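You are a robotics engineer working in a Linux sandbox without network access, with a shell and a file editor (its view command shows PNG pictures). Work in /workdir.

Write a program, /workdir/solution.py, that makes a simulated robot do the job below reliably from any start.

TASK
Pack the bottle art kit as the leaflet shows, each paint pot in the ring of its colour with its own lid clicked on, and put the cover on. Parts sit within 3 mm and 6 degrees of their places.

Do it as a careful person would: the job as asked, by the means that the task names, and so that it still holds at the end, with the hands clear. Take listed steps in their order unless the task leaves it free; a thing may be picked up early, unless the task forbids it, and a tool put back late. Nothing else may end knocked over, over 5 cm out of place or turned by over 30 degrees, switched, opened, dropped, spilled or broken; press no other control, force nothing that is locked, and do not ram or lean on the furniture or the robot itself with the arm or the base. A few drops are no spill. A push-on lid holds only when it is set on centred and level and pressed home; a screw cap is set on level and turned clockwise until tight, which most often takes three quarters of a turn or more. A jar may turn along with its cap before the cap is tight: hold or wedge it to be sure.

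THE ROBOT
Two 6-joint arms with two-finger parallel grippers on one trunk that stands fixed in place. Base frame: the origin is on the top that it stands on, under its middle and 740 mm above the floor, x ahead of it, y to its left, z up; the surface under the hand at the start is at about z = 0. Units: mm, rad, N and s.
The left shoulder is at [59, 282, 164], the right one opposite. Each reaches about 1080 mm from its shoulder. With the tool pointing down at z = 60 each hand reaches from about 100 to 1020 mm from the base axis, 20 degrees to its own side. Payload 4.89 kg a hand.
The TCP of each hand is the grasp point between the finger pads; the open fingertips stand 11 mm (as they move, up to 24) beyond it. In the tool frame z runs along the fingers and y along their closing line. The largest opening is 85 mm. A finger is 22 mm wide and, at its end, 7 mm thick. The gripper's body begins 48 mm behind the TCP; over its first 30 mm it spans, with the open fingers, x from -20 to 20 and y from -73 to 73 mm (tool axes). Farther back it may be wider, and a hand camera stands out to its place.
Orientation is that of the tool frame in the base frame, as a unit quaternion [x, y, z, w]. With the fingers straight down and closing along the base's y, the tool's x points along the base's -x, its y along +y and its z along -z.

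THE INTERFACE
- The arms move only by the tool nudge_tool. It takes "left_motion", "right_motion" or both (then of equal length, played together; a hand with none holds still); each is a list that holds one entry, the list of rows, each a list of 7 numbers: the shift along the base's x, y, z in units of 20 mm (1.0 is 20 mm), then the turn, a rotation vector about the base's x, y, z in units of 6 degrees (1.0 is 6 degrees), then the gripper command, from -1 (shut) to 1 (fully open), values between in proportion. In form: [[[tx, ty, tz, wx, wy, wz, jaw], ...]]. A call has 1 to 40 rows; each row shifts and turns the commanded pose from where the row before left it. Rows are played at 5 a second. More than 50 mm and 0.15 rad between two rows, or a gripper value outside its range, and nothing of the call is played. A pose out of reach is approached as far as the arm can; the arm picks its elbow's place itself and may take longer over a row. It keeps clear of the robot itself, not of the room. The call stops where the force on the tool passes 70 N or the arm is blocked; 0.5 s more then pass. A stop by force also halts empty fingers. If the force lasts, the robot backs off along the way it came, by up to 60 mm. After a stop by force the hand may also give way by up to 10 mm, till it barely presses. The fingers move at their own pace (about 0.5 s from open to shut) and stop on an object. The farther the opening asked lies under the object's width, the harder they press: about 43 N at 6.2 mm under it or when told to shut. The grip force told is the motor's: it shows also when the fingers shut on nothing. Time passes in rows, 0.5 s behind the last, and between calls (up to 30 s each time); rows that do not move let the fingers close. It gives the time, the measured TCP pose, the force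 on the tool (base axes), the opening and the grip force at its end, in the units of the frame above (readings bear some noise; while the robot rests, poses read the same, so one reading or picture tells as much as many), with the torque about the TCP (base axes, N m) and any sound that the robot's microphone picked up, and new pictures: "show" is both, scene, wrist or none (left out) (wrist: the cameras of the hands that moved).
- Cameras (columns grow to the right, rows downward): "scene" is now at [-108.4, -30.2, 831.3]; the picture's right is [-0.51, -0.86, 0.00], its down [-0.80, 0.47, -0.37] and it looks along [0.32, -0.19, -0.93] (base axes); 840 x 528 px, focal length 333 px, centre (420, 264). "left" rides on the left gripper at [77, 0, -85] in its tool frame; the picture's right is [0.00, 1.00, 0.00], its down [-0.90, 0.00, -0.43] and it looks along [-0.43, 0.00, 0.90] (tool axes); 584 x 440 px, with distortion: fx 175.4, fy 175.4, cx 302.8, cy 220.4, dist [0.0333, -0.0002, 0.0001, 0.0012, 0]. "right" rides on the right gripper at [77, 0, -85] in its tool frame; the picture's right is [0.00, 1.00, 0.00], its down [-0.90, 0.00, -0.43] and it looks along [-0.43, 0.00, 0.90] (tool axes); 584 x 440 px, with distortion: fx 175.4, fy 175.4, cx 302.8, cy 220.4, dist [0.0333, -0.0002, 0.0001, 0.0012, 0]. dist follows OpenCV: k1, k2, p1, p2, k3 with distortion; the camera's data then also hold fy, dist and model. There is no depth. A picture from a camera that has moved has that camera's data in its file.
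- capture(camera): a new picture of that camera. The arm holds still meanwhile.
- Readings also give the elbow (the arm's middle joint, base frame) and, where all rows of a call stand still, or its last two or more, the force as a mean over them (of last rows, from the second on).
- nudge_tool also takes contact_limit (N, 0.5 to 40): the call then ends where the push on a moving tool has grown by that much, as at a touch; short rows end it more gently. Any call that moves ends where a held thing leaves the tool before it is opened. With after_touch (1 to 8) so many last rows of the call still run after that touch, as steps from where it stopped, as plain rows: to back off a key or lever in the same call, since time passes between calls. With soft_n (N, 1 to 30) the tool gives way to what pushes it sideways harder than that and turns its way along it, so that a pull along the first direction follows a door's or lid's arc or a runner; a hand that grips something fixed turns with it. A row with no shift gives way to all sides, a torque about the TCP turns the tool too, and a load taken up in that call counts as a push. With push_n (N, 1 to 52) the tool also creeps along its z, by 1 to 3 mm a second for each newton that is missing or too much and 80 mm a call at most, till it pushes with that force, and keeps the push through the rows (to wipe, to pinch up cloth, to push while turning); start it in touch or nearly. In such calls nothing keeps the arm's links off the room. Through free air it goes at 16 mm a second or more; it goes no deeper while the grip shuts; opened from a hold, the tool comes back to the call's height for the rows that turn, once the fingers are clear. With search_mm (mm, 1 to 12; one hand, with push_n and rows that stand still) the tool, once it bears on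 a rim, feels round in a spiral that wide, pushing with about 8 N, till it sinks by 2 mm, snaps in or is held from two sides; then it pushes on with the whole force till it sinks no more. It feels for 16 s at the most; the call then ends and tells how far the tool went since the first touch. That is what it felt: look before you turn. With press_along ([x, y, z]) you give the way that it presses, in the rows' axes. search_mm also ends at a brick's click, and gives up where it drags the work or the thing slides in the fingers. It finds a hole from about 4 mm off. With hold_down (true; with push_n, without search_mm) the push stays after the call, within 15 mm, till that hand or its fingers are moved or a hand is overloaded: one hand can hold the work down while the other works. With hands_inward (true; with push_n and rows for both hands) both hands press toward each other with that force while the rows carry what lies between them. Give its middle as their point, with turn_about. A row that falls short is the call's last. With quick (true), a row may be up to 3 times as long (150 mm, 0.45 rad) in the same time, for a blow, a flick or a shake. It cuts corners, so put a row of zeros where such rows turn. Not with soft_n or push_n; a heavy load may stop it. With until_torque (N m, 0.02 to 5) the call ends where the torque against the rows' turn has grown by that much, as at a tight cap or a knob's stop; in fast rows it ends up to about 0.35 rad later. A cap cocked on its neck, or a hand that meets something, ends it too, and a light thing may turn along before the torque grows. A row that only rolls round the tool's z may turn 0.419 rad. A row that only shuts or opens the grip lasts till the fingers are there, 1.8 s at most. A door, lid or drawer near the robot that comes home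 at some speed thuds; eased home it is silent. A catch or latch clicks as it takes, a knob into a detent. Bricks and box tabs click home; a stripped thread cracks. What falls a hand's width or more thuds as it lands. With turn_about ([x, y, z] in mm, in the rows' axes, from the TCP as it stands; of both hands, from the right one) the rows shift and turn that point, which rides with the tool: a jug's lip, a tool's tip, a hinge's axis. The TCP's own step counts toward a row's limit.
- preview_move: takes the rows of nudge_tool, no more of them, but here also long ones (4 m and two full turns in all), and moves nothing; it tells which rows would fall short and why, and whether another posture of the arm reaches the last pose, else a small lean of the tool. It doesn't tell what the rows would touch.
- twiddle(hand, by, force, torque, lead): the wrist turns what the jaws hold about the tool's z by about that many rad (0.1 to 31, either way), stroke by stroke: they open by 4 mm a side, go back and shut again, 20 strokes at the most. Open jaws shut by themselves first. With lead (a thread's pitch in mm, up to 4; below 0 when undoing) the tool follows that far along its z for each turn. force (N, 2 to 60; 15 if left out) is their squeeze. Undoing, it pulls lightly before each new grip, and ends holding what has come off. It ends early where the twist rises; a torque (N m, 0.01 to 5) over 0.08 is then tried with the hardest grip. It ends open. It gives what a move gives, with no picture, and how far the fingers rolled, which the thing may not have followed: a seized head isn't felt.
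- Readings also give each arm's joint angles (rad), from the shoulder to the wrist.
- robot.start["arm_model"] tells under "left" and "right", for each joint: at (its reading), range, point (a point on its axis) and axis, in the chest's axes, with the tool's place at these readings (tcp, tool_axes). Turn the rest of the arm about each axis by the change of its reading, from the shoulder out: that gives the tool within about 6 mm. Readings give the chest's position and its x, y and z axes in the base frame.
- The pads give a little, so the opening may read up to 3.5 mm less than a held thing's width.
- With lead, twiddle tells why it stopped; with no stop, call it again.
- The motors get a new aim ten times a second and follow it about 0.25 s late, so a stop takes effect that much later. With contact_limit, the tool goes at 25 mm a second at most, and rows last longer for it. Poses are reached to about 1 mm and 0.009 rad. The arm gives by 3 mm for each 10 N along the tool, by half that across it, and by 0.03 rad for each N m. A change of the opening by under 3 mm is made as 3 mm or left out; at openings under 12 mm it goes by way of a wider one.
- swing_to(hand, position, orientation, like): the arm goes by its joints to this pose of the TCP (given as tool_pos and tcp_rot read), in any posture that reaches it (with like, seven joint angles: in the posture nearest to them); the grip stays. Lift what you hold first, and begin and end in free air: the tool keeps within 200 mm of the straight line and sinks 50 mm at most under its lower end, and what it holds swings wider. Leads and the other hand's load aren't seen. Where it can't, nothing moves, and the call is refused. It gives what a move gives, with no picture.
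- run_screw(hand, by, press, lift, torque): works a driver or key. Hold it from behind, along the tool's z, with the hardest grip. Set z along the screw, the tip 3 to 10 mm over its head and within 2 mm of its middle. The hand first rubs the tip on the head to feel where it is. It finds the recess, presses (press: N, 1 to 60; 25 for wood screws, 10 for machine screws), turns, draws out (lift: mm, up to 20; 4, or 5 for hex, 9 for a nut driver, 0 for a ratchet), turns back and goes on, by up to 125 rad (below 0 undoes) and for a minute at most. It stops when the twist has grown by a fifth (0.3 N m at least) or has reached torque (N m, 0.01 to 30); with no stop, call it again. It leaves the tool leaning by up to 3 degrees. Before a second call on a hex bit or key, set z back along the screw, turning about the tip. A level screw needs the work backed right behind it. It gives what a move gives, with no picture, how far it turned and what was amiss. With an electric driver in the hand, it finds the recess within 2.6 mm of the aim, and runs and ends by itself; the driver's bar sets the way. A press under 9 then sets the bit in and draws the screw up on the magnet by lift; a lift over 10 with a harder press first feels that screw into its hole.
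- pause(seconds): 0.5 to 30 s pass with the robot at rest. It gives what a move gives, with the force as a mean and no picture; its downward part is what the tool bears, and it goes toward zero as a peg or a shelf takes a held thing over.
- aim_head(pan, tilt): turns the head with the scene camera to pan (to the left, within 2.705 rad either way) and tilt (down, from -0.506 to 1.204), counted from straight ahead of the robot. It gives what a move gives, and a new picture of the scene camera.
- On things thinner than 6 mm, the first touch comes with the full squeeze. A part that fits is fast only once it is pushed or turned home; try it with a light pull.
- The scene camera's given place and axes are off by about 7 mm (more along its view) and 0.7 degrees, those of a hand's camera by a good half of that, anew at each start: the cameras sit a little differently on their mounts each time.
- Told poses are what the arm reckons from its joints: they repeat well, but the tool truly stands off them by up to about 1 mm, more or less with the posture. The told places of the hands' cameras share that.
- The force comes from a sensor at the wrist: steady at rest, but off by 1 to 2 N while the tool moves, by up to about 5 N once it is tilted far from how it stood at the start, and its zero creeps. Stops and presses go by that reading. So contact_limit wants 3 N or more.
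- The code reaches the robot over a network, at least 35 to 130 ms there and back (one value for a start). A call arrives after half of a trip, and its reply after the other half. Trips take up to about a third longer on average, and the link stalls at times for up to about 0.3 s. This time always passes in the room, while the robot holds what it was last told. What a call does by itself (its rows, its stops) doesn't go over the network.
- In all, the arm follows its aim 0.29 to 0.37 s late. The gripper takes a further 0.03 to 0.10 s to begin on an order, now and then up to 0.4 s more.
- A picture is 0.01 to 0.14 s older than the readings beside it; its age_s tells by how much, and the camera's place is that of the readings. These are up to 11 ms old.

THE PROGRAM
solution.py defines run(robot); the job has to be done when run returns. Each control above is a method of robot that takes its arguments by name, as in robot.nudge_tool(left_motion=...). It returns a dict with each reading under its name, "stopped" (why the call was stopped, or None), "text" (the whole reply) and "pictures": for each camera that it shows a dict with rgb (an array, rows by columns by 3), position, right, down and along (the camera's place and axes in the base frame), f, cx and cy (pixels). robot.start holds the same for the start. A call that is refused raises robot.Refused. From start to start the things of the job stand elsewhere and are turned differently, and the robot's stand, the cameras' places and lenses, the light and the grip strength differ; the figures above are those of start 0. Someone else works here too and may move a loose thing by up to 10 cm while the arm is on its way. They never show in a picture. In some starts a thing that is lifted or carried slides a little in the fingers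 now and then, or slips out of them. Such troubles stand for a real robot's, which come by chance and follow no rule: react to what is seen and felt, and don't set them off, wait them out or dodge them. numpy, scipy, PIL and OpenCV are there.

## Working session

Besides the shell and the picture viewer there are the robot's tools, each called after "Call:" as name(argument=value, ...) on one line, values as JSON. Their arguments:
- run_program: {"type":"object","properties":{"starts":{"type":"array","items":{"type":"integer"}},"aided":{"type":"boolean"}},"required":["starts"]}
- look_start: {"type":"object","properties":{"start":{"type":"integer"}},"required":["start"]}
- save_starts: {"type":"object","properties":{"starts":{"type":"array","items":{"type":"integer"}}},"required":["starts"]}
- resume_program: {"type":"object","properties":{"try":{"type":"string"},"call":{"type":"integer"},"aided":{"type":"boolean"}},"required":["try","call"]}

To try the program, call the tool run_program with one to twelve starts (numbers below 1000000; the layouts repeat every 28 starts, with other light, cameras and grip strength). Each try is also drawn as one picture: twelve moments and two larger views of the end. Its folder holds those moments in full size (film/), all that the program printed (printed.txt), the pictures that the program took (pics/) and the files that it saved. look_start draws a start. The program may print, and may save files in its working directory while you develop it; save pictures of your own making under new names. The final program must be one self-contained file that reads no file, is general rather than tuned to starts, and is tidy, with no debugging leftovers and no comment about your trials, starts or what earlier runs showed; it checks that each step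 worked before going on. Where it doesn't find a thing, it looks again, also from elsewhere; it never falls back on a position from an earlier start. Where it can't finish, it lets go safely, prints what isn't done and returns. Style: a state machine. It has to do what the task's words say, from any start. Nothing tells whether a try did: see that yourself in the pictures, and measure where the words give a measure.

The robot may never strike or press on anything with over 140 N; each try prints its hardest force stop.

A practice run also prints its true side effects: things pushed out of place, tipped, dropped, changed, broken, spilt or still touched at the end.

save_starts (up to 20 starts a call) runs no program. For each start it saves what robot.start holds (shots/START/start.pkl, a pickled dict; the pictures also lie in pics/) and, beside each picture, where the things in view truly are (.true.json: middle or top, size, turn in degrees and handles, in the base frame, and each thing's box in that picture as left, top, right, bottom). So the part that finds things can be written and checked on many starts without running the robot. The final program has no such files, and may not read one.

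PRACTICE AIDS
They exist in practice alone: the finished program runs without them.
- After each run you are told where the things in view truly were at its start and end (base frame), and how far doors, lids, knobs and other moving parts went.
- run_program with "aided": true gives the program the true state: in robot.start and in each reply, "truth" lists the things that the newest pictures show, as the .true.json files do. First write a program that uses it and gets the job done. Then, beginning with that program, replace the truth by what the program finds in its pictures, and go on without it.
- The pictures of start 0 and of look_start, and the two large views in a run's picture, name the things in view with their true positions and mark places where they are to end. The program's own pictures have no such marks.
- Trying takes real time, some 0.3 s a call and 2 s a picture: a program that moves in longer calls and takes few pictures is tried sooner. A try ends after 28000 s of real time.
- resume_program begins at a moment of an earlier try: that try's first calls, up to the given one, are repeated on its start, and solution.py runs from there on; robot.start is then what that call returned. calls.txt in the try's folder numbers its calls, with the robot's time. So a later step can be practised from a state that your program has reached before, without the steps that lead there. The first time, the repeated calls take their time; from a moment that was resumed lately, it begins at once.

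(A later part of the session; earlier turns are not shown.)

Call:
run_program(starts=[151,152,157,158,159,160,161,162], aided=true)

```text
start 151: the program ran to its end; ended at 642 s after 374 calls; force stops 0; side effects: none; picture: runs/035_start151/film.png
truly, at the start (base frame, mm): kit case middle [154.0, -140.0, 25.0], turned -177.0 degrees; blue kit pot middle [225.0, 9.0, 24.0], turned 42.0 degrees; yellow kit pot middle [115.0, 103.0, 15.0], turned 138.0 degrees; green kit pot middle [287.0, 62.0, 24.0], turned -112.0 degrees; red kit pot middle [148.0, 70.0, 14.0], turned 90.0 degrees; white kit pot middle [185.0, 213.0, 24.0], turned -137.0 degrees; black kit pot middle [288.0, 2.0, 24.0], turned 113.0 degrees; practice bottle middle [407.0, 6.0, 19.0], turned 12.0 degrees; sponge dauber middle [329.0, -140.0, 29.0], turned 149.0 degrees; orange kit brush middle [222.0, -348.0, 24.0], turned -90.0 degrees; purple kit brush middle [272.0, -348.0, 24.0], turned -90.0 degrees; clear kit cover middle [417.0, -358.0, 45.0], turned -90.0 degrees; blue kit pot lid middle [357.0, 205.0, 14.0], turned 176.0 degrees; yellow kit pot lid middle [502.0, 193.0, 14.0], turned 36.0 degrees; green kit pot lid middle [476.0, 266.0, 14.0], turned 60.0 degrees; red kit pot lid middle [451.0, 95.0, 14.0], turned 14.0 degrees
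truly, at the end (base frame, mm): kit case middle [154.0, -140.0, 25.0], turned -177.0 degrees; green kit pot middle [156.0, -190.0, 32.0], turned 161.0 degrees; practice bottle middle [64.0, -165.0, 26.0], turned -178.0 degrees; sponge dauber middle [113.0, -170.0, 34.0], turned -71.0 degrees; orange kit brush middle [147.0, -106.0, 39.0], turned -177.0 degrees; purple kit brush middle [146.0, -79.0, 39.0], turned -177.0 degrees; clear kit cover middle [151.0, -140.0, 53.0], turned 3.0 degrees; blue kit pot lid middle [249.0, -186.0, 51.0], turned -152.0 degrees; yellow kit pot lid middle [202.0, -188.0, 48.0], turned -171.0 degrees; green kit pot lid middle [155.0, -190.0, 45.0], turned -102.0 degrees; red kit pot lid middle [248.0, -140.0, 51.0], turned -30.0 degrees; white kit pot lid middle [201.0, -141.0, 48.0], turned 15.0 degrees; black kit pot lid middle [153.0, -144.0, 45.0], turned 150.0 degrees; kit project board middle [337.0, -78.0, 14.0], turned -90.0 degrees
The kit is packed and covered.

start 152: the program ran to its end; ended at 608 s after 346 calls; force stops 0; side effects: none; picture: runs/035_start152/film.png
truly, at the start (base frame, mm): kit case middle [262.0, -178.0, 26.0], turned -90.0 degrees; blue kit pot middle [228.0, 48.0, 24.0], turned -160.0 degrees; yellow kit pot middle [202.0, 0.0, 24.0], turned -96.0 degrees; green kit pot middle [225.0, 154.0, 24.0], turned -168.0 degrees; red kit pot middle [130.0, -6.0, 15.0], turned 116.0 degrees; white kit pot middle [89.0, 123.0, 15.0], turned 102.0 degrees; black kit pot middle [327.0, 205.0, 24.0], turned -114.0 degrees; practice bottle middle [407.0, -117.0, 19.0], turned -164.0 degrees; sponge dauber middle [409.0, -198.0, 29.0], turned -130.0 degrees; purple kit brush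 middle [273.0, -447.0, 24.0], turned -90.0 degrees; clear kit cover middle [417.0, -458.0, 45.0], turned -90.0 degrees; blue kit pot lid middle [516.0, 117.0, 11.0], turned -130.0 degrees; yellow kit pot lid middle [475.0, 49.0, 14.0], turned 160.0 degrees; green kit pot lid middle [357.0, 12.0, 14.0], turned -90.0 degrees; red kit pot lid middle [409.0, 31.0, 14.0], turned 127.0 degrees; white kit pot lid middle [439.0, 138.0, 14.0], turned 53.0 degrees
truly, at the end (base frame, mm): kit case middle [263.0, -178.0, 26.0], turned -90.0 degrees; green kit pot middle [315.0, -176.0, 33.0], turned -166.0 degrees; black kit pot middle [268.0, -176.0, 33.0], turned 36.0 degrees; practice bottle middle [284.0, -267.0, 33.0], turned -90.0 degrees; sponge dauber middle [290.0, -220.0, 38.0], turned 36.0 degrees; orange kit brush middle [229.0, -182.0, 40.0], turned -90.0 degrees; purple kit brush middle [202.0, -181.0, 40.0], turned -90.0 degrees; clear kit cover middle [262.0, -178.0, 54.0], turned -90.0 degrees; blue kit pot lid middle [314.0, -82.0, 46.0], turned -72.0 degrees; yellow kit pot lid middle [314.0, -129.0, 46.0], turned 159.0 degrees; green kit pot lid middle [315.0, -176.0, 46.0], turned 150.0 degrees; red kit pot lid middle [268.0, -82.0, 46.0], turned 82.0 degrees; white kit pot lid middle [268.0, -129.0, 46.0], turned -8.0 degrees; black kit pot lid middle [268.0, -176.0, 46.0], turned 166.0 degrees; kit project board middle [337.0, -178.0, 14.0], turned -90.0 degrees; art kit leaflet middle [624.0, -221.0, 133.0], turned -91.0 degrees
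Setback: the orange brush has shifted between the fingers.
The kit is packed and covered.

start 157: the program ran to its end; ended at 570 s after 362 calls; force stops 0; side effects: none; picture: runs/035_start157/film.png
truly, at the start (base frame, mm): kit case middle [211.0, -107.0, 26.0], turned -90.0 degrees; blue kit pot middle [241.0, 102.0, 24.0], turned 178.0 degrees; yellow kit pot middle [-4.0, 119.0, 15.0], turned 166.0 degrees; green kit pot middle [279.0, 301.0, 24.0], turned -167.0 degrees; red kit pot middle [67.0, 166.0, 15.0], turned -24.0 degrees; white kit pot middle [112.0, 112.0, 15.0], turned -108.0 degrees; black kit pot middle [310.0, 87.0, 24.0], turned 26.0 degrees; practice bottle middle [407.0, -40.0, 19.0], turned -56.0 degrees; sponge dauber middle [324.0, -126.0, 29.0], turned -114.0 degrees; orange kit brush middle [222.0, -348.0, 24.0], turned -90.0 degrees; purple kit brush middle [272.0, -348.0, 24.0], turned -90.0 degrees; clear kit cover middle [417.0, -358.0, 45.0], turned -90.0 degrees; blue kit pot lid middle [439.0, 105.0, 14.0], turned 174.0 degrees; yellow kit pot lid middle [376.0, 78.0, 14.0], turned 13.0 degrees; green kit pot lid middle [421.0, 182.0, 14.0], turned 134.0 degrees; red kit pot lid middle [499.0, 175.0, 14.0], turned -173.0 degrees
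truly, at the end (base frame, mm): kit case middle [211.0, -107.0, 26.0], turned -90.0 degrees; green kit pot middle [263.0, -106.0, 33.0], turned -166.0 degrees; black kit pot middle [217.0, -106.0, 33.0], turned -123.0 degrees; practice bottle middle [232.0, -196.0, 33.0], turned -90.0 degrees; sponge dauber middle [240.0, -149.0, 38.0], turned 51.0 degrees; orange kit brush middle [177.0, -111.0, 40.0], turned -90.0 degrees; purple kit brush middle [151.0, -112.0, 40.0], turned -90.0 degrees; clear kit cover middle [211.0, -107.0, 54.0], turned -90.0 degrees; blue kit pot lid middle [263.0, -11.0, 46.0], turned -164.0 degrees; yellow kit pot lid middle [263.0, -58.0, 46.0], turned 59.0 degrees; green kit pot lid middle [263.0, -106.0, 46.0], turned 15.0 degrees; red kit pot lid middle [217.0, -11.0, 46.0], turned -144.0 degrees; white kit pot lid middle [217.0, -58.0, 46.0], turned 77.0 degrees; black kit pot lid middle [217.0, -106.0, 46.0], turned 122.0 degrees; kit project board middle [337.0, -78.0, 14.0], turned -90.0 degrees; art kit leaflet middle [622.0, -99.0, 133.0], turned -92.0 degrees
Setback: the fingers did not close on the blue lid.
Setback: the white lid has shifted between the fingers.
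Setback: no way is free for the white lid.
The kit is packed and covered.

start 158: the program ran to its end; ended at 632 s after 362 calls; force stops 0; side effects: none; picture: runs/035_start158/film.png
truly, at the start (base frame, mm): kit case middle [218.0, -169.0, 26.0], turned 180.0 degrees; blue kit pot middle [258.0, 59.0, 24.0], turned 126.0 degrees; yellow kit pot middle [135.0, 65.0, 15.0], turned 25.0 degrees; green kit pot middle [304.0, 197.0, 24.0], turned 139.0 degrees; red kit pot middle [214.0, 137.0, 24.0], turned 158.0 degrees; white kit pot middle [137.0, -10.0, 14.0], turned -86.0 degrees; black kit pot middle [333.0, 65.0, 24.0], turned 95.0 degrees; practice bottle middle [454.0, -118.0, 19.0], turned -171.0 degrees; sponge dauber middle [378.0, -258.0, 29.0], turned -135.0 degrees; orange kit brush middle [222.0, -448.0, 24.0], turned -90.0 degrees; purple kit brush middle [272.0, -448.0, 24.0], turned -90.0 degrees; clear kit cover middle [417.0, -458.0, 45.0], turned -90.0 degrees; blue kit pot lid middle [512.0, 167.0, 12.0], turned 58.0 degrees; yellow kit pot lid middle [467.0, 36.0, 14.0], turned 174.0 degrees; green kit pot lid middle [379.0, -76.0, 14.0], turned -68.0 degrees; red kit pot lid middle [457.0, -34.0, 14.0], turned 144.0 degrees
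truly, at the end (base frame, mm): kit case middle [219.0, -169.0, 26.0], turned -180.0 degrees; green kit pot middle [220.0, -220.0, 33.0], turned 48.0 degrees; black kit pot middle [220.0, -173.0, 33.0], turned -129.0 degrees; practice bottle middle [129.0, -189.0, 33.0], turned 180.0 degrees; sponge dauber middle [177.0, -197.0, 38.0], turned 15.0 degrees; orange kit brush middle [215.0, -134.0, 40.0], turned -180.0 degrees; purple kit brush middle [214.0, -108.0, 40.0], turned -180.0 degrees; clear kit cover middle [219.0, -169.0, 54.0], turned -180.0 degrees; blue kit pot lid middle [314.0, -219.0, 46.0], turned 23.0 degrees; yellow kit pot lid middle [268.0, -219.0, 46.0], turned 84.0 degrees; green kit pot lid middle [220.0, -220.0, 46.0], turned 156.0 degrees; red kit pot lid middle [314.0, -173.0, 46.0], turned 54.0 degrees; white kit pot lid middle [267.0, -173.0, 46.0], turned -122.0 degrees; black kit pot lid middle [220.0, -173.0, 46.0], turned -144.0 degrees; kit project board middle [337.0, -178.0, 14.0], turned -90.0 degrees; art kit leaflet middle [624.0, -182.0, 133.0], turned -90.0 degrees
Setback: the white pot has shifted between the fingers.
The kit is packed and covered.

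start 159: the program ran to its end; ended at 625 s after 376 calls; force stops 0; side effects: none; picture: runs/035_start159/film.png
truly, at the start (base frame, mm): kit case middle [207.0, -123.0, 26.0], turned 177.0 degrees; blue kit pot middle [241.0, 70.0, 24.0], turned -67.0 degrees; yellow kit pot middle [217.0, 211.0, 24.0], turned 37.0 degrees; green kit pot middle [269.0, 148.0, 24.0], turned -48.0 degrees; red kit pot middle [135.0, 136.0, 14.0], turned 90.0 degrees; white kit pot middle [139.0, 201.0, 14.0], turned 90.0 degrees; black kit pot middle [309.0, 34.0, 24.0], turned -112.0 degrees; practice bottle middle [441.0, -101.0, 19.0], turned -59.0 degrees; sponge dauber middle [471.0, -171.0, 29.0], turned -176.0 degrees; orange kit brush middle [222.0, -398.0, 24.0], turned -90.0 degrees; purple kit brush middle [272.0, -398.0, 24.0], turned -90.0 degrees; clear kit cover middle [417.0, -408.0, 45.0], turned -90.0 degrees; blue kit pot lid middle [523.0, 125.0, 5.0], turned 80.0 degrees; yellow kit pot lid middle [467.0, 59.0, 14.0], turned -168.0 degrees; green kit pot lid middle [492.0, 206.0, 14.0], turned -157.0 degrees; red kit pot lid middle [400.0, 16.0, 14.0], turned -173.0 degrees
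truly, at the end (base frame, mm): kit case middle [208.0, -123.0, 26.0], turned 177.0 degrees; black kit pot middle [209.0, -127.0, 33.0], turned 33.0 degrees; practice bottle middle [117.0, -138.0, 33.0], turned 177.0 degrees; sponge dauber middle [164.0, -148.0, 38.0], turned -29.0 degrees; orange kit brush middle [206.0, -89.0, 40.0], turned 177.0 degrees; purple kit brush middle [207.0, -62.0, 40.0], turned 177.0 degrees; clear kit cover middle [207.0, -123.0, 54.0], turned 177.0 degrees; blue kit pot lid middle [300.0, -179.0, 46.0], turned 47.0 degrees; yellow kit pot lid middle [253.0, -176.0, 46.0], turned 99.0 degrees; green kit pot lid middle [205.0, -173.0, 46.0], turned 49.0 degrees; red kit pot lid middle [303.0, -132.0, 46.0], turned 139.0 degrees; white kit pot lid middle [256.0, -129.0, 46.0], turned -73.0 degrees; black kit pot lid middle [209.0, -127.0, 46.0], turned -163.0 degrees; kit project board middle [337.0, -128.0, 14.0], turned -90.0 degrees; art kit leaflet middle [614.0, -168.0, 133.0], turned -91.0 degrees
Setback: the white lid has shifted between the fingers.
The kit is packed and covered.

start 160: the program ran to its end; ended at 641 s after 368 calls; force stops 0; side effects: none; picture: runs/035_start160/film.png
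truly, at the start (base frame, mm): kit case middle [204.0, -114.0, 26.0], turned 89.0 degrees; blue kit pot middle [304.0, 178.0, 24.0], turned 22.0 degrees; yellow kit pot middle [60.0, 151.0, 15.0], turned 141.0 degrees; green kit pot middle [249.0, 249.0, 24.0], turned 148.0 degrees; red kit pot middle [137.0, 83.0, 14.0], turned 89.0 degrees; white kit pot middle [219.0, 157.0, 24.0], turned 98.0 degrees; black kit pot middle [286.0, 88.0, 24.0], turned -44.0 degrees; practice bottle middle [353.0, -51.0, 19.0], turned -66.0 degrees; sponge dauber middle [376.0, -315.0, 29.0], turned -141.0 degrees; orange kit brush middle [222.0, -398.0, 24.0], turned -90.0 degrees; purple kit brush middle [272.0, -398.0, 24.0], turned -90.0 degrees; clear kit cover middle [480.0, -475.0, 45.0], turned 24.0 degrees; blue kit pot lid middle [454.0, 117.0, 14.0], turned -156.0 degrees; yellow kit pot lid middle [410.0, 227.0, 14.0], turned 17.0 degrees; green kit pot lid middle [368.0, 51.0, 14.0], turned -72.0 degrees; red kit pot lid middle [417.0, -135.0, 14.0], turned -128.0 degrees
truly, at the end (base frame, mm): kit case middle [205.0, -114.0, 26.0], turned 90.0 degrees; blue kit pot middle [154.0, -208.0, 33.0], turned 67.0 degrees; black kit pot middle [200.0, -114.0, 33.0], turned 104.0 degrees; practice bottle middle [185.0, -24.0, 33.0], turned 91.0 degrees; sponge dauber middle [176.0, -71.0, 38.0], turned -22.0 degrees; orange kit brush middle [239.0, -109.0, 40.0], turned 90.0 degrees; purple kit brush middle [265.0, -110.0, 40.0], turned 90.0 degrees; clear kit cover middle [205.0, -114.0, 54.0], turned 90.0 degrees; blue kit pot lid middle [154.0, -208.0, 46.0], turned -112.0 degrees; yellow kit pot lid middle [154.0, -161.0, 46.0], turned 76.0 degrees; green kit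 pot lid middle [155.0, -114.0, 46.0], turned 153.0 degrees; red kit pot lid middle [200.0, -208.0, 46.0], turned -113.0 degrees; white kit pot lid middle [200.0, -161.0, 46.0], turned -78.0 degrees; black kit pot lid middle [200.0, -114.0, 46.0], turned -82.0 degrees; kit project board middle [337.0, -128.0, 14.0], turned -90.0 degrees; art kit leaflet middle [607.0, -128.0, 133.0], turned -90.0 degrees
The kit is packed and covered.

start 161: the program ran to its end; ended at 560 s after 333 calls; force stops 0; side effects: none; picture: runs/035_start161/film.png
truly, at the start (base frame, mm): kit case middle [262.0, -78.0, 26.0], turned -90.0 degrees; blue kit pot middle [239.0, 93.0, 24.0], turned 154.0 degrees; yellow kit pot middle [49.0, 144.0, 15.0], turned 21.0 degrees; green kit pot middle [341.0, 305.0, 24.0], turned -10.0 degrees; red kit pot middle [120.0, 241.0, 15.0], turned 133.0 degrees; white kit pot middle [101.0, 61.0, 15.0], turned 27.0 degrees; black kit pot middle [281.0, 181.0, 24.0], turned -30.0 degrees; practice bottle middle [462.0, -34.0, 19.0], turned -167.0 degrees; sponge dauber middle [435.0, -142.0, 29.0], turned 171.0 degrees; orange kit brush middle [222.0, -348.0, 24.0], turned -90.0 degrees; purple kit brush middle [272.0, -348.0, 24.0], turned -90.0 degrees; clear kit cover middle [417.0, -358.0, 45.0], turned -90.0 degrees; blue kit pot lid middle [470.0, 275.0, 14.0], turned -175.0 degrees; yellow kit pot lid middle [471.0, 325.0, 14.0], turned 180.0 degrees; green kit pot lid middle [383.0, -86.0, 14.0], turned -56.0 degrees; red kit pot lid middle [392.0, 297.0, 14.0], turned 156.0 degrees
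truly, at the end (base frame, mm): kit case middle [262.0, -77.0, 26.0], turned -90.0 degrees; blue kit pot middle [314.0, 18.0, 33.0], turned -159.0 degrees; green kit pot middle [314.0, -77.0, 33.0], turned -9.0 degrees; black kit pot middle [268.0, -75.0, 33.0], turned 167.0 degrees; practice bottle middle [283.0, -168.0, 33.0], turned -91.0 degrees; sponge dauber middle [291.0, -119.0, 38.0], turned -24.0 degrees; orange kit brush middle [229.0, -82.0, 40.0], turned -90.0 degrees; purple kit brush middle [202.0, -82.0, 40.0], turned -90.0 degrees; clear kit cover middle [263.0, -78.0, 54.0], turned -90.0 degrees; blue kit pot lid middle [314.0, 18.0, 46.0], turned -130.0 degrees; yellow kit pot lid middle [314.0, -29.0, 46.0], turned -139.0 degrees; green kit pot lid middle [314.0, -77.0, 46.0], turned -161.0 degrees; red kit pot lid middle [268.0, 18.0, 46.0], turned -128.0 degrees; white kit pot lid middle [268.0, -29.0, 46.0], turned 53.0 degrees; black kit pot lid middle [268.0, -75.0, 46.0], turned -171.0 degrees; kit project board middle [337.0, -78.0, 14.0], turned -90.0 degrees
The kit is packed and covered.

start 162: the program crashed; ended at 1396 s after 754 calls; force stops 0; side effects: none; picture: runs/035_start162/film.png
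truly, at the start (base frame, mm): kit case middle [160.0, -211.0, 26.0], turned 7.0 degrees; blue kit pot middle [303.0, 203.0, 24.0], turned -118.0 degrees; yellow kit pot middle [223.0, 91.0, 24.0], turned -52.0 degrees; green kit pot middle [236.0, 195.0, 24.0], turned 114.0 degrees; red kit pot middle [37.0, 115.0, 15.0], turned 70.0 degrees; white kit pot middle [135.0, 91.0, 14.0], turned 89.0 degrees; black kit pot middle [333.0, -6.0, 24.0], turned 59.0 degrees; practice bottle middle [441.0, -175.0, 19.0], turned -126.0 degrees; sponge dauber middle [415.0, -280.0, 29.0], turned 81.0 degrees; purple kit brush middle [272.0, -448.0, 24.0], turned -90.0 degrees; clear kit cover middle [449.0, -533.0, 45.0], turned -27.0 degrees; blue kit pot lid middle [354.0, 189.0, 14.0], turned 4.0 degrees; yellow kit pot lid middle [488.0, 216.0, 14.0], turned 76.0 degrees; green kit pot lid middle [411.0, 132.0, 14.0], turned -30.0 degrees; red kit pot lid middle [465.0, 146.0, 14.0], turned -160.0 degrees; white kit pot lid middle [468.0, -58.0, 14.0], turned 46.0 degrees
truly, at the end (base frame, mm): kit case middle [164.0, -207.0, 26.0], turned 6.0 degrees; blue kit pot middle [64.0, -166.0, 26.0], turned -81.0 degrees; yellow kit pot middle [110.0, -161.0, 29.0], turned 14.0 degrees; green kit pot middle [157.0, -156.0, 32.0], turned -151.0 degrees; white kit pot middle [116.0, -206.0, 30.0], turned -44.0 degrees; black kit pot middle [162.0, -201.0, 33.0], turned -116.0 degrees; practice bottle middle [248.0, -176.0, 38.0], turned 5.0 degrees; sponge dauber middle [201.0, -174.0, 40.0], turned -62.0 degrees; orange kit brush middle [170.0, -240.0, 40.0], turned 7.0 degrees; purple kit brush middle [173.0, -266.0, 40.0], turned 6.0 degrees; clear kit cover middle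 [465.0, -453.0, 45.0], turned 6.0 degrees; blue kit pot lid middle [63.0, -166.0, 39.0], turned 25.0 degrees; yellow kit pot lid middle [109.0, -161.0, 42.0], turned -173.0 degrees; green kit pot lid middle [156.0, -156.0, 45.0], turned -129.0 degrees; red kit pot lid middle [68.0, -211.0, 39.0], turned 102.0 degrees; white kit pot lid middle [115.0, -206.0, 42.0], turned 96.0 degrees
                                                      ~~~~~~~~~~~~~^^^^^^^^^^^^^^^^^^^^^^^^^^^^
  File "solution.py", line 710, in plan_transfer
    if direct.plan(picks):
       ~~~~~~~~~~~^^^^^^^
  File "solution.py", line 648, in plan
    costs[key] = min([cost for cost, _, _ in self.places(held)], default=np.inf)
                                             ~~~~~~~~~~~^^^^^^
  File "solution.py", line 637, in places
    return plan_places(self.world, self.part, held, inverse(surface) @ self.goal(), surface, self.most_drop, near)
  File "solution.py", line 578, in plan_places
    cost = rate_columns(world.space(part), releases, up, heights, opening, carry(held, kind.skin))
  File "solution.py", line 548, in rate_columns
    arm = space.arm_room(stack, opening, load).reshape(len(fits), -1).min(1)
          ~~~~~~~~~~~~~~^^^^^^^^^^^^^^^^^^^^^^
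  File "solution.py", line 280, in arm_room
    rooms += [mismatch(tools, pose, 150) - 25 for pose in self.refused]
              ~~~~~~~~^^^^^^^^^^^^^^^^^^
  File "solution.py", line 94, in mismatch
    return np.linalg.norm(poses[:, :3, 3] - pose[:3, 3], axis=1) + lever * angle_of(poses @ inverse(pose))
                                                                           ~~~~~~~~^^^^^^^^^^^^^^^^^^^^^^^
  File "solution.py", line 48, in angle_of
    return np.linalg.norm(rotvec_of(pose), axis=-1)
                          ~~~~~~~~~^^^^^^
  File "solution.py", line 44, in rotvec_of
    return Rotation.from_matrix(pose[..., :3, :3]).as_rotvec()
           ~~~~~~~~~~~~~~~~~~~~^^^^^^^^^^^^^^^^^^^
  File "scipy/spatial/transform/_rotation.pyx", line 1151, in scipy.spatial.transform._rotation.Rotation.from_matrix
    if not (np.all(np.isfinite(atol)) and np.all(np.isfinite(rtol))):
            ~~~~~~^^^^^^^^^^^^^^^^^^^
    return _wrapreduction_any_all(a, np.logical_and, 'all', axis, out,
                                  keepdims=keepdims, where=where)
    return reduction(axis=axis, out=out, **passkwargs)
RecursionError: maximum recursion depth exceeded
```

```bash
cd /workdir && cat runs/035_start162/printed.txt | head -60 | cut -c1-200; echo ...; grep -n "CHOOSE\|SETBACK\|LOST\|plan\|STUCK" runs/035_start162/log.txt | cut -c1-170
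```

```text
Setback: no way is free for the clear cover.
Setback: no way is free for the clear cover.
Setback: the clear cover did not come down on the board.
Setback: the clear cover did not come down on the board.
Setback: the clear cover did not come down on the board.
Setback: the fingers met something above the sponge dauber.
Setback: the fingers met something above the sponge dauber.
Setback: the fingers met something above the sponge dauber.
Setback: the fingers met something above the sponge dauber.
Setback: no way is free for the clear cover.
Setback: no way is free for the clear cover.
Traceback (most recent call last):
  File "solution.py", line 2375, in run
    _run(REC)
    ~~~~^^^^^
  File "solution.py", line 2326, in run
    state = state()
  File "solution.py", line 2042, in choose
    self.transfer = next(filter(None, (plan(world, part, self.arm.pose()) for plan in planners)), None)
                    ~~~~^^^^^^^^^^^^^^^^^^^^^^^^^^^^^^^^^^^^^^^^^^^^^^^^^^^^^^^^^^^^^^^^^^^^^^^^^^^^^^^
  File "solution.py", line 2042, in <genexpr>
    self.transfer = next(filter(None, (plan(world, part, self.arm.pose()) for plan in planners)), None)
                                       ~~~~^^^^^^^^^^^^^^^^^^^^^^^^^^^^^^
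  File "solution.py", line 716, in plan_transfer
    if staged.plan(picks) and supposing(part, spot, lambda: plan_transfer(world, part, tool, further)):
                              ~~~~~~~~~^^^^^^^^^^^^^^^^^^^^^^^^^^^^^^^^^^^^^^^^^^^^^^^^^^^^^^^^^^^^^^^
  File "solution.py", line 701, in supposing
    return question()
  File "solution.py", line 716, in <lambda>
    if staged.plan(picks) and supposing(part, spot, lambda: plan_transfer(world, part, tool, further)):
                                                            ~~~~~~~~~~~~~^^^^^^^^^^^^^^^^^^^^^^^^^^^^
  File "solution.py", line 716, in plan_transfer
    if staged.plan(picks) and supposing(part, spot, lambda: plan_transfer(world, part, tool, further)):
                              ~~~~~~~~~^^^^^^^^^^^^^^^^^^^^^^^^^^^^^^^^^^^^^^^^^^^^^^^^^^^^^^^^^^^^^^^
  File "solution.py", line 701, in supposing
    return question()
  File "solution.py", line 716, in <lambda>
    if staged.plan(picks) and supposing(part, spot, lambda: plan_transfer(world, part, tool, further)):
                                                            ~~~~~~~~~~~~~^^^^^^^^^^^^^^^^^^^^^^^^^^^^
  File "solution.py", line 716, in plan_transfer
    if staged.plan(picks) and supposing(part, spot, lambda: plan_transfer(world, part, tool, further)):
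                              ~~~~~~~~~^^^^^^^^^^^^^^^^^^^^^^^^^^^^^^^^^^^^^^^^^^^^^^^^^^^^^^^^^^^^^^^
  File "solution.py", line 701, in supposing
    return question()
  File "solution.py", line 716, in <lambda>
    if staged.plan(picks) and supposing(part, spot, lambda: plan_transfer(world, part, tool, further)):
                                                            ~~~~~~~~~~~~~^^^^^^^^^^^^^^^^^^^^^^^^^^^^
  File "solution.py", line 716, in plan_transfer
    if staged.plan(picks) and supposing(part, spot, lambda: plan_transfer(world, part, tool, further)):
                              ~~~~~~~~~^^^^^^^^^^^^^^^^^^^^^^^^^^^^^^^^^^^^^^^^^^^^^^^^^^^^^^^^^^^^^^^
  File "solution.py", line 701, in supposing
    return question()
  File "solution.py", line 716, in <lambda>
    if staged.plan(picks) and supposing(part, spot, lambda: plan_transfer(world, part, tool, further)):
                                                            ~~~~~~~~~~~~~^^^^^^^^^^^^^^^^^^^^^^^^^^^^
  File "solution.py", line 716, in plan_transfer
...
22:CHOOSE green pot 39 72 [365.25, -14.13, 3.68]
26:CHOOSE green pot 46 112 [361.13, -15.09, 3.95]
27:  plan green pot cost 0.01 lean [0.0] open 46 spot None
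43:CHOOSE green pot 61 134 [0.04, -0.27, 0.24]
44:CHOOSE yellow pot 61 134 [276.96, -14.55, 3.92]
45:  plan yellow pot cost 0.02 lean [0.0] open 46 spot None
61:CHOOSE yellow pot 76 155 [0.04, 0.01, 0.29]
62:CHOOSE blue pot 76 155 [441.55, -16.76, 3.91]
63:  plan blue pot cost 0.02 lean [0.0] open 46 spot None
79:CHOOSE blue pot 91 178 [0.15, 0.14, 0.35]
80:CHOOSE green lid 91 178 [384.23, -48.36, 3.67]
81:  plan green lid cost 0.02 lean [0.0] open 49 spot None
103:CHOOSE green lid 112 210 [0.27, 0.35, 0.12]
104:CHOOSE yellow lid 112 210 [533.28, -58.23, 3.85]
105:  plan yellow lid cost 0.03 lean [0.0] open 49 spot None
127:CHOOSE yellow lid 133 244 [0.4, 0.33, 0.08]
128:CHOOSE blue lid 133 244 [459.2, -45.29, 4.0]
129:  plan blue lid cost 0.03 lean [0.0] open 49 spot None
151:CHOOSE blue lid 154 276 [0.5, -0.98, 0.04]
152:CHOOSE black pot 154 276 [260.33, -20.13, 3.74]
153:  plan black pot cost 0.0 lean [0.0] open 46 spot None
169:CHOOSE black pot 169 300 [0.18, -0.65, 0.33]
170:CHOOSE white pot 169 300 [299.36, -17.53, 88.64]
171:  plan white pot cost 8.36 lean [2.66] open 46 spot [1.0, 0.0, 0.0, 289.77, 46.73, 23.0]
179:CHOOSE white pot 181 329 [317.39, -19.93, 93.93]
180:  plan white pot cost 7.59 lean [44.96] open 46 spot [0.0, 0.0, 1.0, 304.78, 26.73, 9.0]
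188:CHOOSE white pot 193 350 [301.69, -19.17, 3.98]
189:  plan white pot cost 2.5 lean [15.0] open 46 spot None
205:LOST white pot
207:CHOOSE white pot 264 443 [0.79, -1.69, 0.14]
208:CHOOSE red pot 264 443 [329.28, -8.12, 3.77]
209:  plan red pot cost 2.51 lean [15.0] open 46 spot None
211:LOST red pot
213:CHOOSE red pot 274 475 [380.58, -12.58, 3.77]
214:  plan red pot cost 2.51 lean [15.0] open 46 spot None
230:CHOOSE red pot 289 511 [0.26, 1.62, 0.27]
231:CHOOSE black lid 289 511 [267.84, -47.52, 3.89]
232:  plan black lid cost 0.02 lean [0.0] open 49 spot None
254:CHOOSE black lid 310 544 [0.49, -0.14, 0.01]
255:CHOOSE white lid 310 544 [381.29, -52.64, 3.87]
256:  plan white lid cost 2.21 lean [12.0] open 49 spot None
277:CHOOSE white lid 330 575 [0.28, 1.12, 0.11]
278:CHOOSE red lid 330 575 [533.62, -52.07, 3.8]
279:  plan red lid cost 2.21 lean [12.0] open 49 spot None
300:CHOOSE red lid 351 609 [0.44, -2.09, 0.09]
301:CHOOSE sponge dauber 351 609 [237.21, -24.91, 3.74]
302:  plan sponge dauber cost 0.02 lean [0.0] open 32 spot None
319:CHOOSE sponge dauber 366 634 [0.17, -0.15, 0.09]
320:CHOOSE white bottle 366 634 [189.27, -30.58, 132.13]
321:  plan white bottle cost 0.1 lean [0.0] open 63 spot None
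337:CHOOSE white bottle 381 655 [0.33, 1.43, 0.63]
338:CHOOSE purple brush 381 655 [207.31, -25.93, 95.72]
339:  plan purple brush cost 1.5 lean [14.59] open 28 spot None
355:CHOOSE purple brush 396 676 [0.69, 0.11, 0.58]
356:CHOOSE orange brush 396 676 [214.01, -23.25, 96.34]
357:  plan orange brush cost 3.96 lean [14.88] open 28 spot None
373:CHOOSE orange brush 411 698 [0.79, 0.15, 0.16]
374:CHOOSE clear cover 411 698 [433.95, -34.88, 33.71]
387:CHOOSE green lid 415 702 [0.53, -0.37, 0.3]
388:CHOOSE yellow lid 415 702 [0.51, -0.0, 0.29]
389:CHOOSE blue lid 415 702 [0.79, -0.1, 0.11]
390:CHOOSE black lid 415 702 [1.03, -0.23, 0.19]
391:CHOOSE white lid 415 702 [0.96, -0.32, 0.38]
392:CHOOSE red lid 415 702 [0.64, -1.25, 0.25]
393:CHOOSE sponge dauber 415 702 [0.27, -0.5, 0.12]
394:CHOOSE white bottle 415 702 [0.47, 1.29, 0.51]
395:CHOOSE purple brush 415 702 [0.36, -0.06, 0.45]
396:CHOOSE orange brush 415 702 [0.69, 0.08, 0.4]
397:CHOOSE clear cover 415 702 [433.92, -34.16, 33.78]
398:  plan clear cover cost 0.63 lean [0.0] open 34 spot None
408:SETBACK 426 no way is free for the clear cover
409:SETBACK 427 no way is free for the clear cover
413:SETBACK 430 the clear cover did not come down on the board
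417:SETBACK 433 the clear cover did not come down on the board
421:SETBACK 436 the clear cover did not come down on the board
428:CHOOSE clear cover 444 763 [389.72, -30.79, 4.35]
438:LOST sponge dauber
443:CHOOSE green lid 456 777 [0.94, -2.13, 0.48]
444:CHOOSE yellow lid 456 777 [0.72, -1.4, 0.32]
445:CHOOSE blue lid 456 777 [1.01, -0.31, 0.23]
446:CHOOSE black lid 456 777 [0.61, -1.9, 0.14]
447:CHOOSE white lid 456 777 [1.02, -1.38, 0.34]
448:CHOOSE red lid 456 777 [0.73, -1.71, 0.3]
449:CHOOSE sponge dauber 456 777 [8.35, 3.72, 41.36]
450:  plan sponge dauber cost 13.19 lean [22.68] open 20 spot None
453:LOST sponge dauber
454:SETBACK 461 the fingers met something above the sponge dauber
456:CHOOSE sponge dauber 517 900 [8.07, 3.21, 40.63]
457:  plan sponge dauber cost 12.44 lean [20.42] open 20 spot None
460:LOST sponge dauber
461:SETBACK 522 the fingers met something above the sponge dauber
463:CHOOSE sponge dauber 578 1020 [8.11, 3.61, 40.64]
464:  plan sponge dauber cost 11.87 lean [29.64] open 20 spot None
467:LOST sponge dauber
468:SETBACK 583 the fingers met something above the sponge dauber
470:CHOOSE sponge dauber 639 1140 [8.52, 3.38, 44.05]
471:  plan sponge dauber cost 12.76 lean [29.27] open 20 spot None
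474:LOST sponge dauber
475:SETBACK 644 the fingers met something above the sponge dauber
477:CHOOSE sponge dauber 702 1289 [8.55, 4.02, 44.64]
478:  plan sponge dauber cost 9.78 lean [30.18] open 32 spot None
515:CHOOSE sponge dauber 731 1353 [0.16, 1.44, 0.17]
516:CHOOSE white bottle 731 1353 [0.62, 1.66, 0.93]
517:CHOOSE purple brush 731 1353 [1.37, 0.18, 0.92]
518:CHOOSE orange brush 731 1353 [1.21, 0.38, 0.82]
519:CHOOSE clear cover 731 1353 [390.2, -27.96, 3.56]
532:CHOOSE green lid 735 1357 [1.1, 0.22, 0.42]
533:CHOOSE yellow lid 735 1357 [0.69, -0.5, 0.4]
534:CHOOSE blue lid 735 1357 [0.88, -0.88, 0.6]
535:CHOOSE black lid 735 1357 [0.53, -0.98, 0.24]
536:CHOOSE white lid 735 1357 [0.96, -0.37, 0.57]
537:CHOOSE red lid 735 1357 [1.13, -0.65, 0.13]
538:CHOOSE sponge dauber 735 1357 [0.42, 0.75, 0.11]
539:CHOOSE white bottle 735 1357 [1.63, 1.39, 1.49]
540:CHOOSE purple brush 735 1357 [1.24, -0.41, 0.14]
541:CHOOSE orange brush 735 1357 [0.53, -0.5, 0.27]
542:CHOOSE clear cover 735 1357 [390.07, -27.82, 3.77]
543:  plan clear cover cost 6.0 lean [12.0] open 34 spot None
550:SETBACK 743 no way is free for the clear cover
551:SETBACK 744 no way is free for the clear cover
556:CHOOSE clear cover 750 1391 [390.09, -27.23, 3.87]
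569:CHOOSE green lid 754 1396 [1.21, -1.11, 0.54]
570:CHOOSE yellow lid 754 1396 [1.09, -1.01, 0.45]
571:CHOOSE blue lid 754 1396 [1.21, -0.35, 0.85]
572:CHOOSE black lid 754 1396 [0.67, -1.12, 0.29]
573:CHOOSE white lid 754 1396 [1.13, -0.74, 0.56]
574:CHOOSE red lid 754 1396 [0.89, -0.09, 0.08]
575:CHOOSE sponge dauber 754 1396 [0.2, 0.06, 0.3]
576:CHOOSE white bottle 754 1396 [1.75, 0.61, 1.88]
577:CHOOSE purple brush 754 1396 [0.88, -0.29, 0.46]
578:CHOOSE orange brush 754 1396 [0.38, -0.29, 0.63]
579:CHOOSE clear cover 754 1396 [390.17, -26.38, 4.11]
```

```bash
cd /workdir && cat src/p3_plan.py
```

```text
# ---------------------------------------------------------------------------
# Planning of grasps, placements and routes
# ---------------------------------------------------------------------------
LOOK_HEIGHT = 55.0          # of the hand above a grasp, for the last look
ABOVE_PLACE = 40.0          # of a part above its place, before it is let down


def raised(tool, height, along=Z):
    return shift(height * along) @ tool


def shortfall(room, wanted):
    return np.maximum(1 - room / wanted, 0)


def rate_columns(space, tools, alongs, heights, opening, load=None):
    """Cost of going straight in to each of the poses; infinite where something is in the way."""
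    stack = np.repeat(tools[:, None], len(heights), 1)
    stack[..., :3, 3] += np.array(heights)[:, None] * np.broadcast_to(alongs, (len(tools), 3))[:, None]
    cost = np.full(len(tools), np.inf)
    fits = np.flatnonzero(space.hand_room(stack[:, 0], opening) > 1)
    if len(fits):
        stack = stack[fits].reshape(-1, 4, 4)
        arm = space.arm_room(stack, opening, load).reshape(len(fits), -1).min(1)
        hand = space.hand_room(stack, opening).reshape(len(fits), -1)[:, 1:].min(1)
        cost[fits] = np.where((hand > 1) & (arm > 0), 5 * shortfall(hand, 6) + 3 * shortfall(arm, 25), np.inf)
    return cost


def is_free(space, tool, along, heights, opening):
    return np.isfinite(rate_columns(space, tool[None], along, heights, opening)[0])


def hand_lean(tools):
    return np.arccos(np.clip(-tools[:, 2, 2], -1, 1)) / DEG


def plan_places(world, part, held, goal, surface, most_drop, near=None):
    """Ways to bring the part, held as `held`, to `goal` in the frame `surface`, best first.

    Each is (cost, tool pose with the part in its place, height above that at which to let go).
    """
    kind, up = part.kind, surface[:3, 2]
    tools = np.array([surface @ goal @ spin @ inverse(held) for spin in kind.spins])
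    opening = kind.width + 5
    lowest = carry(inverse(surface) @ tools, hand_balls(opening)[:, :3])[..., 2].min(1)
    drops = np.maximum(1.6 - lowest, 0)
    usable = drops <= most_drop
    if not usable.any():
        return []
    tools, drops = tools[usable], drops[usable]
    releases = np.array([raised(tool, drop, up) for tool, drop in zip(tools, drops)])
    heights = (0, 4.5, 18, ABOVE_PLACE + 15)
    cost = rate_columns(world.space(part), releases, up, heights, opening, carry(held, kind.skin))
    cost += drops / 3 + hand_lean(tools) / 15
    rings = carry(world.case.pose, (*np.mean(list(WELLS.values()), 0), 0))
    cost += np.linalg.norm(carry(tools, CAMERA_AT[None])[:, 0, :2] - rings[:2], axis=1) / 100
    if near is not None:
        cost += angle_of(tools @ inverse(near)) / DEG / 4
    return [(cost[i], tools[i], drops[i]) for i in np.argsort(cost) if np.isfinite(cost[i])]


# A way to take a part: the grasp, the part's width there, the tool's pose, the way up from it, the fingers' opening.
Pick = namedtuple('Pick', 'cost grasp width tool along opening')


def view_blocked(tools, point):
    """For which of the poses the robot's own body stands between the hand's camera and the point."""
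    eyes = carry(tools, CAMERA_AT[None])
    rays = eyes + np.linspace(0, 0.85, 18)[:, None] * (point - eyes)
    return np.min([solid.distance(rays).min(1) for solid in ROBOT_BODY], 0) < 8


def plan_picks(world, part, tool_now, choice=None):
    """Of the part's grasps or of the given choice, those that can be reached, best first."""
    space, picks = world.space(part), []
    grasps, widths, costs = map(np.array, zip(*(choice or part.kind.grasps)))
    tools = part.pose @ grasps
    joints, slant = joints_for(tools), np.abs(tools[:, 2, 1])
    usable = (hand_lean(tools) < 70) & (slant < (0.8 if choice else 0.6)) & np.isfinite(joints).all(1)
    costs = costs + 0.25 * np.abs(joints[:, 5] - joints_for(tool_now[None])[0, 5]) + 5 * slant
    costs += 10 * view_blocked(tools @ shift(0, 0, -LOOK_HEIGHT), part.middle())
    for spare, penalty in ((18, 0), (10, 1.5), (6, 3)):
        if len([pick for pick in picks if pick.cost < penalty + 2]) > 3:
            break
        for width, from_above in itertools.product(np.unique(widths[usable]), (False, True)):
            chosen = np.flatnonzero(usable & (widths == width))
            alongs = np.tile(Z, (len(chosen), 1)) if from_above else -tools[chosen, :3, 2]
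            rated = rate_columns(space, tools[chosen], alongs, (0, 4.5, 18, 35, LOOK_HEIGHT), width + spare)
            picks += [Pick(costs[i] + cost + penalty + 0.5 * from_above,
                           grasps[i], width, tools[i], along, width + spare)
                      for i, along, cost in zip(chosen, alongs, rated) if np.isfinite(cost)]
    return sorted(picks, key=lambda pick: pick.cost)


class Transfer:
    """A part's way to its place in the case or, if a spot is given, to that pose on the board."""

    def __init__(self, world, part, spot=None, most_drop=1.0):
        self.world, self.part, self.spot = world, part, spot
        self.most_drop = part.kind.drop if spot is None else most_drop
        self.entry = part.kind.entry if spot is None else 0.0
        self.pick = None

    def surface(self):
        return self.world.case.pose if self.spot is None else shift(0, 0, BOARD_TOP)

    def goal(self):
        return self.world.case.pose @ self.part.place if self.spot is None else self.spot

    def places(self, held, near=None):
        surface = self.surface()
        return plan_places(self.world, self.part, held, inverse(surface) @ self.goal(), surface, self.most_drop, near)

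    def plan(self, picks):
        """Chooses the pick that serves best for both ends; tells whether there is one."""
        best, costs = np.inf, {}
        for pick in picks:
            if pick.cost >= best:
                break
            held = inverse(pick.grasp)
            key = tuple(np.round(held[:3, 2 * self.part.kind.round:], 1).ravel() + 0.0)
            if key not in costs:
                costs[key] = min([cost for cost, _, _ in self.places(held)], default=np.inf)
            if pick.cost + costs[key] < best:
                best, self.pick = pick.cost + costs[key], pick
        return self.pick is not None


def standing(kind, turned):
    """The attitude of a part, turned that way, that rests on the board with its middle above the origin."""
    attitude = turned @ shift(-kind.middle)
    return raised(attitude, BOARD_TOP - carry(attitude, kind.skin)[:, 2].min())


def free_spots(world, part, attitude, near, room=30.0, apart=25.0):
    """Poses on the board at which the part has room around it, the nearest to `near` first."""
    spots = carry(world.board, [(x, y, 0) for x in range(-312, -22, 10) for y in range(-405, 406, 10)])
    others = [thing for thing in world.things() if thing is not part]
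    skin = carry(attitude, part.kind.skin)
    solids = [solid for thing in others for solid in thing.solids()] + world.racks + world.fixtures + ROBOT_BODY
    cores = np.array([thing.middle() for thing in others] + [rack.pose[:3, 3] for rack in world.racks])
    rooms = [solid.distance(spots[:, None] + skin).min(1) for solid in solids]
    rooms += [solid.at(attitude).distance(cores - spots[:, None]).min(1) for solid in part.kind.solids]
    rooms = np.min(rooms, 0)
    cost = np.linalg.norm(spots[:, :2] - near[:2], axis=1) / 100 + 5 * shortfall(rooms, room)
    chosen = []
    for i in np.argsort(cost):
        if rooms[i] > 4 and all(np.linalg.norm(spots[i] - other) >= apart for other in chosen):
            chosen.append(spots[i])
            yield shift(spots[i]) @ attitude


def roomy_spots(world, part, attitude, near):
    return itertools.islice(free_spots(world, part, attitude, near, room=45, apart=50), 5)


def handy_spots(world, part, tilts):
    """Where to set a part down so as to take it anew; a round one at those of the tilts at which it can rest."""
    kind, near = part.kind, np.array([300.0, part.pose[1, 3] / 2, 0])
    if kind is COVER:
        turns, near = [tipped(yaw_of(part.pose) / DEG + 30 * k) for k in (0, 1, -1, 3)], np.array([420.0, -400, 0])
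    elif kind is BOTTLE:
        turns = [tipped(90 * k) for k in range(4)]
    else:
        lid_tilts = (0, 90, 180) if tilt_of(part.pose) > 60 * DEG else (0,)
        possible = {BRUSH: (90,), DAUBER: (0, 90), LID: lid_tilts}.get(kind, tilts)
        turns = [tipped(90 * k, tilt) for tilt in tilts if tilt in possible for k in range(4 if tilt == 90 else 1)]
    for turned in turns:
        yield from roomy_spots(world, part, standing(kind, turned), near)


def supposing(part, pose, question):
    """The answer to the question if the part were at the pose."""
    true_pose, part.pose = part.pose, pose
    try:
        return question()
    finally:
        part.pose = true_pose


def plan_transfer(world, part, tool, stages=2):
    """The next transfer that brings the part on toward its place, by way of the board if it must."""
    picks = plan_picks(world, part, tool)
    direct = Transfer(world, part)
    if direct.plan(picks):
        return direct
    for spot in handy_spots(world, part, (0, 90)[:stages]) if picks else ():
        turns_lid_flat = part.kind is LID and tilt_of(part.pose) > 1 > tilt_of(spot)
        staged = Transfer(world, part, spot, 6.0 if turns_lid_flat else 1.0)
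        further = min(stages - 1, int(tilt_of(spot) > 1))
        if staged.plan(picks) and supposing(part, spot, lambda: plan_transfer(world, part, tool, further)):
            return staged
    return None


def plan_rescue(world, part, tool):
    """A transfer that takes a part out of a tight spot by any grasp, and sets it on the board, if need be askew."""
    picks = plan_picks(world, part, tool, part.kind.grasps + part.kind.makeshifts)[:40]
    as_it_lies = [standing(part.kind, tipped(yaw) @ turn(rotvec_of(part.pose))) for yaw in (0, 60, -60)]
    askew = (spot for attitude in as_it_lies for spot in roomy_spots(world, part, attitude, 380 * X))
    for spot in itertools.chain(handy_spots(world, part, (0, 90)), askew) if picks else ():
        rescue = Transfer(world, part, spot, 6.0)
        if rescue.plan([pick for pick in picks if pick.cost < picks[0].cost + 4]):
            return rescue
    return None


def plan_clearing(world, part, tool):
    """A transfer that takes a loose neighbour out of the part's way."""
    def distance(other):
        return min(solid.distance(carry(part.pose, part.kind.skin)).min() for solid in other.solids())

    def opens_up():
        return plan_picks(world, part, tool) and plan_transfer(world, part, tool, 1)

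    loose = [other for other in world.parts if other is not part and other.pose is not None and not other.packed]
    for other in sorted(loose, key=distance)[:3]:
        picks = plan_picks(world, other, tool)
        if picks and supposing(other, None, opens_up):
            lying = other.kind.round and tilt_of(other.pose) > 1
            heading = other.pose[:2, 2 if lying else 0]
            attitude = standing(other.kind, tipped(np.arctan2(heading[1], heading[0]) / DEG, 90 * lying))
            away = other.middle() + 25 * unit(other.middle() - part.middle())
            spots = free_spots(world, other, attitude, away, room=8 if other.kind is COVER else 30, apart=15)
            for spot in itertools.islice(spots, 25):
                clearing = Transfer(world, other, spot)
                if supposing(other, spot, opens_up) and clearing.plan(picks):
                    return clearing
    return None


def finger_poses(world, point, leans, edge=0.0):
    """Poses with the shut fingertips at a point of the case, and their leans. Leaning, they shift by `edge`."""
    level = shift(point) @ turn(rotvec_of(world.case.pose))
    ways = list(itertools.product(POT.spins, leans))
    tools = [level @ spin @ turn(lean * DEG * Y) @ DOWN @ shift(edge * np.sign(lean), 0, -fingertip(0))
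             for spin, lean in ways]
    return np.array(tools), np.array([abs(lean) for _, lean in ways])


def plan_presses(world, part, tool_now):
    """Poses in which the shut fingers bear on the middle of the part's top, best first."""
    up = world.case.pose[:3, 2]
    top = part.middle() + up * ((carry(part.pose, part.kind.skin) - part.middle()) @ up).max()
    tools, leans = finger_poses(world, top, (0, 12, -12, 24, -24, 36, -36), edge=11)
    cost = rate_columns(world.space(part), tools, up, (0, 8, 30, LOOK_HEIGHT), 0)
    cost += angle_of(tools @ inverse(tool_now)) / DEG / 10 + leans / 4
    return [tools[i] for i in np.argsort(cost) if np.isfinite(cost[i])]


def plan_drags(world, step, tool_now):
    """Poses in which the shut fingers stand in the case's middle well and can go on by `step`, best first."""
    tools, leans = finger_poses(world, carry(world.case.pose, (*WELLS['black'], -7.5)), (0, 8, -8, 16, -16))
    room = np.min([world.space().arm_room(shift(way) @ tools, 0)
                   for way in (0 * Z, step, LOOK_HEIGHT * Z, step + LOOK_HEIGHT * Z)], 0)
    cost = 3 * shortfall(room, 15) + angle_of(tools @ inverse(tool_now)) / DEG / 60 + leans / 4
    return [tools[i] for i in np.argsort(cost) if room[i] > 0]


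def plan_slide(world):
    """How to slide the case, if at all, so that the hand has room to pack it, better with some to spare."""
    def has_room(step):
        bare = World()
        bare.board, bare.fixtures, bare.surveyed = world.board, world.fixtures, True
        bare.case.pose = shift(step) @ world.case.pose
        return all(any(Transfer(bare, part).places(inverse(grasp))
                       for grasp, _, _ in part.kind.grasps[::24 if part.kind in (POT, LID) else 3])
                   for part in bare.parts[::-1] if part.kind is not DAUBER)

    others = [solid for part in world.parts if not part.packed for solid in part.solids()] + world.racks
    outline = carry(world.case.pose, np.vstack([solid.skin(8) for solid in CASE_BODY]))
    steps = [carry(turn(angle * DEG * Z), length * X) for length in (20, 30, 40)
             for angle in (0, 30, -30, 60, -60, 90, -90)]
    for spare in (8 * X, 0 * X):
        if has_room(-spare):
            return None
        for step in steps:
            if min(solid.distance(outline + step).min() for solid in others) > 6 and has_room(0.8 * step - spare):
                return step
    return None


def plan_route(space, start, goal, opening, load=None, margin=12.0):
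    """Legs (end pose, extra turns) from start to goal, as low and direct as the room allows, or None."""
    ends = space.hand_room(np.array([start, goal]), opening, load)
    slack = min(space.arm_room(np.array([start, goal]), opening, load).min(), 0) - 0.5

    def clear(tools, wanted):
        return (space.arm_room(tools, opening, load).min() >= slack
                and space.hand_room(tools, opening, load).min() >= wanted
                and np.abs(np.diff(joints_for(tools), axis=0)).max() < 0.4)

    def across(a, b):
        for extra in (0, 1, -1):
            tools = blend(a, b, extra)
            if clear(tools, min(margin, space.hand_room(np.array([a, b]), opening, load).min() - 1)):
                return b, extra

    def stations(a, b):
        for (x, y), share in itertools.product(((330, -150), (260, 60), (400, -330), (380, 120), (300, -560)),
                                               (0.5, 0.0, 1.0)):
            for extra in (0, 1, -1):
                tools = blend(a, b, extra)
                station = tools[int(share * (len(tools) - 1))].copy()
                station[:3, 3] = x, y, max(a[2, 3], b[2, 3])
                yield station

    for detour, rise in itertools.product((False, True), (0, 15, 35, 60, 100)):
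        level = max(start[2, 3], goal[2, 3]) + rise
        a, b = raised(start, level - start[2, 3]), raised(goal, level - goal[2, 3])
        if rise == 0 and ends.min() >= 40:
            a, b = start, goal
        up, down = blend(start, a), blend(b, goal)
        if space.hand_room(np.array([a, b]), opening, load).min() < margin and gap(a, b) > 30:
            continue
        if not (clear(up, min(ends[0], margin) - 3) and clear(down, min(ends[1], margin) - 3)):
            continue
        for station in stations(a, b) if detour else [None]:
            legs = [across(a, b)] if station is None else [across(a, station)]
            if station is not None and legs[0] is not None:
                legs.append(across(station, b))
            if all(leg is not None for leg in legs):
                return [(a, 0)] + legs + [(goal, 0)]
    return None
```

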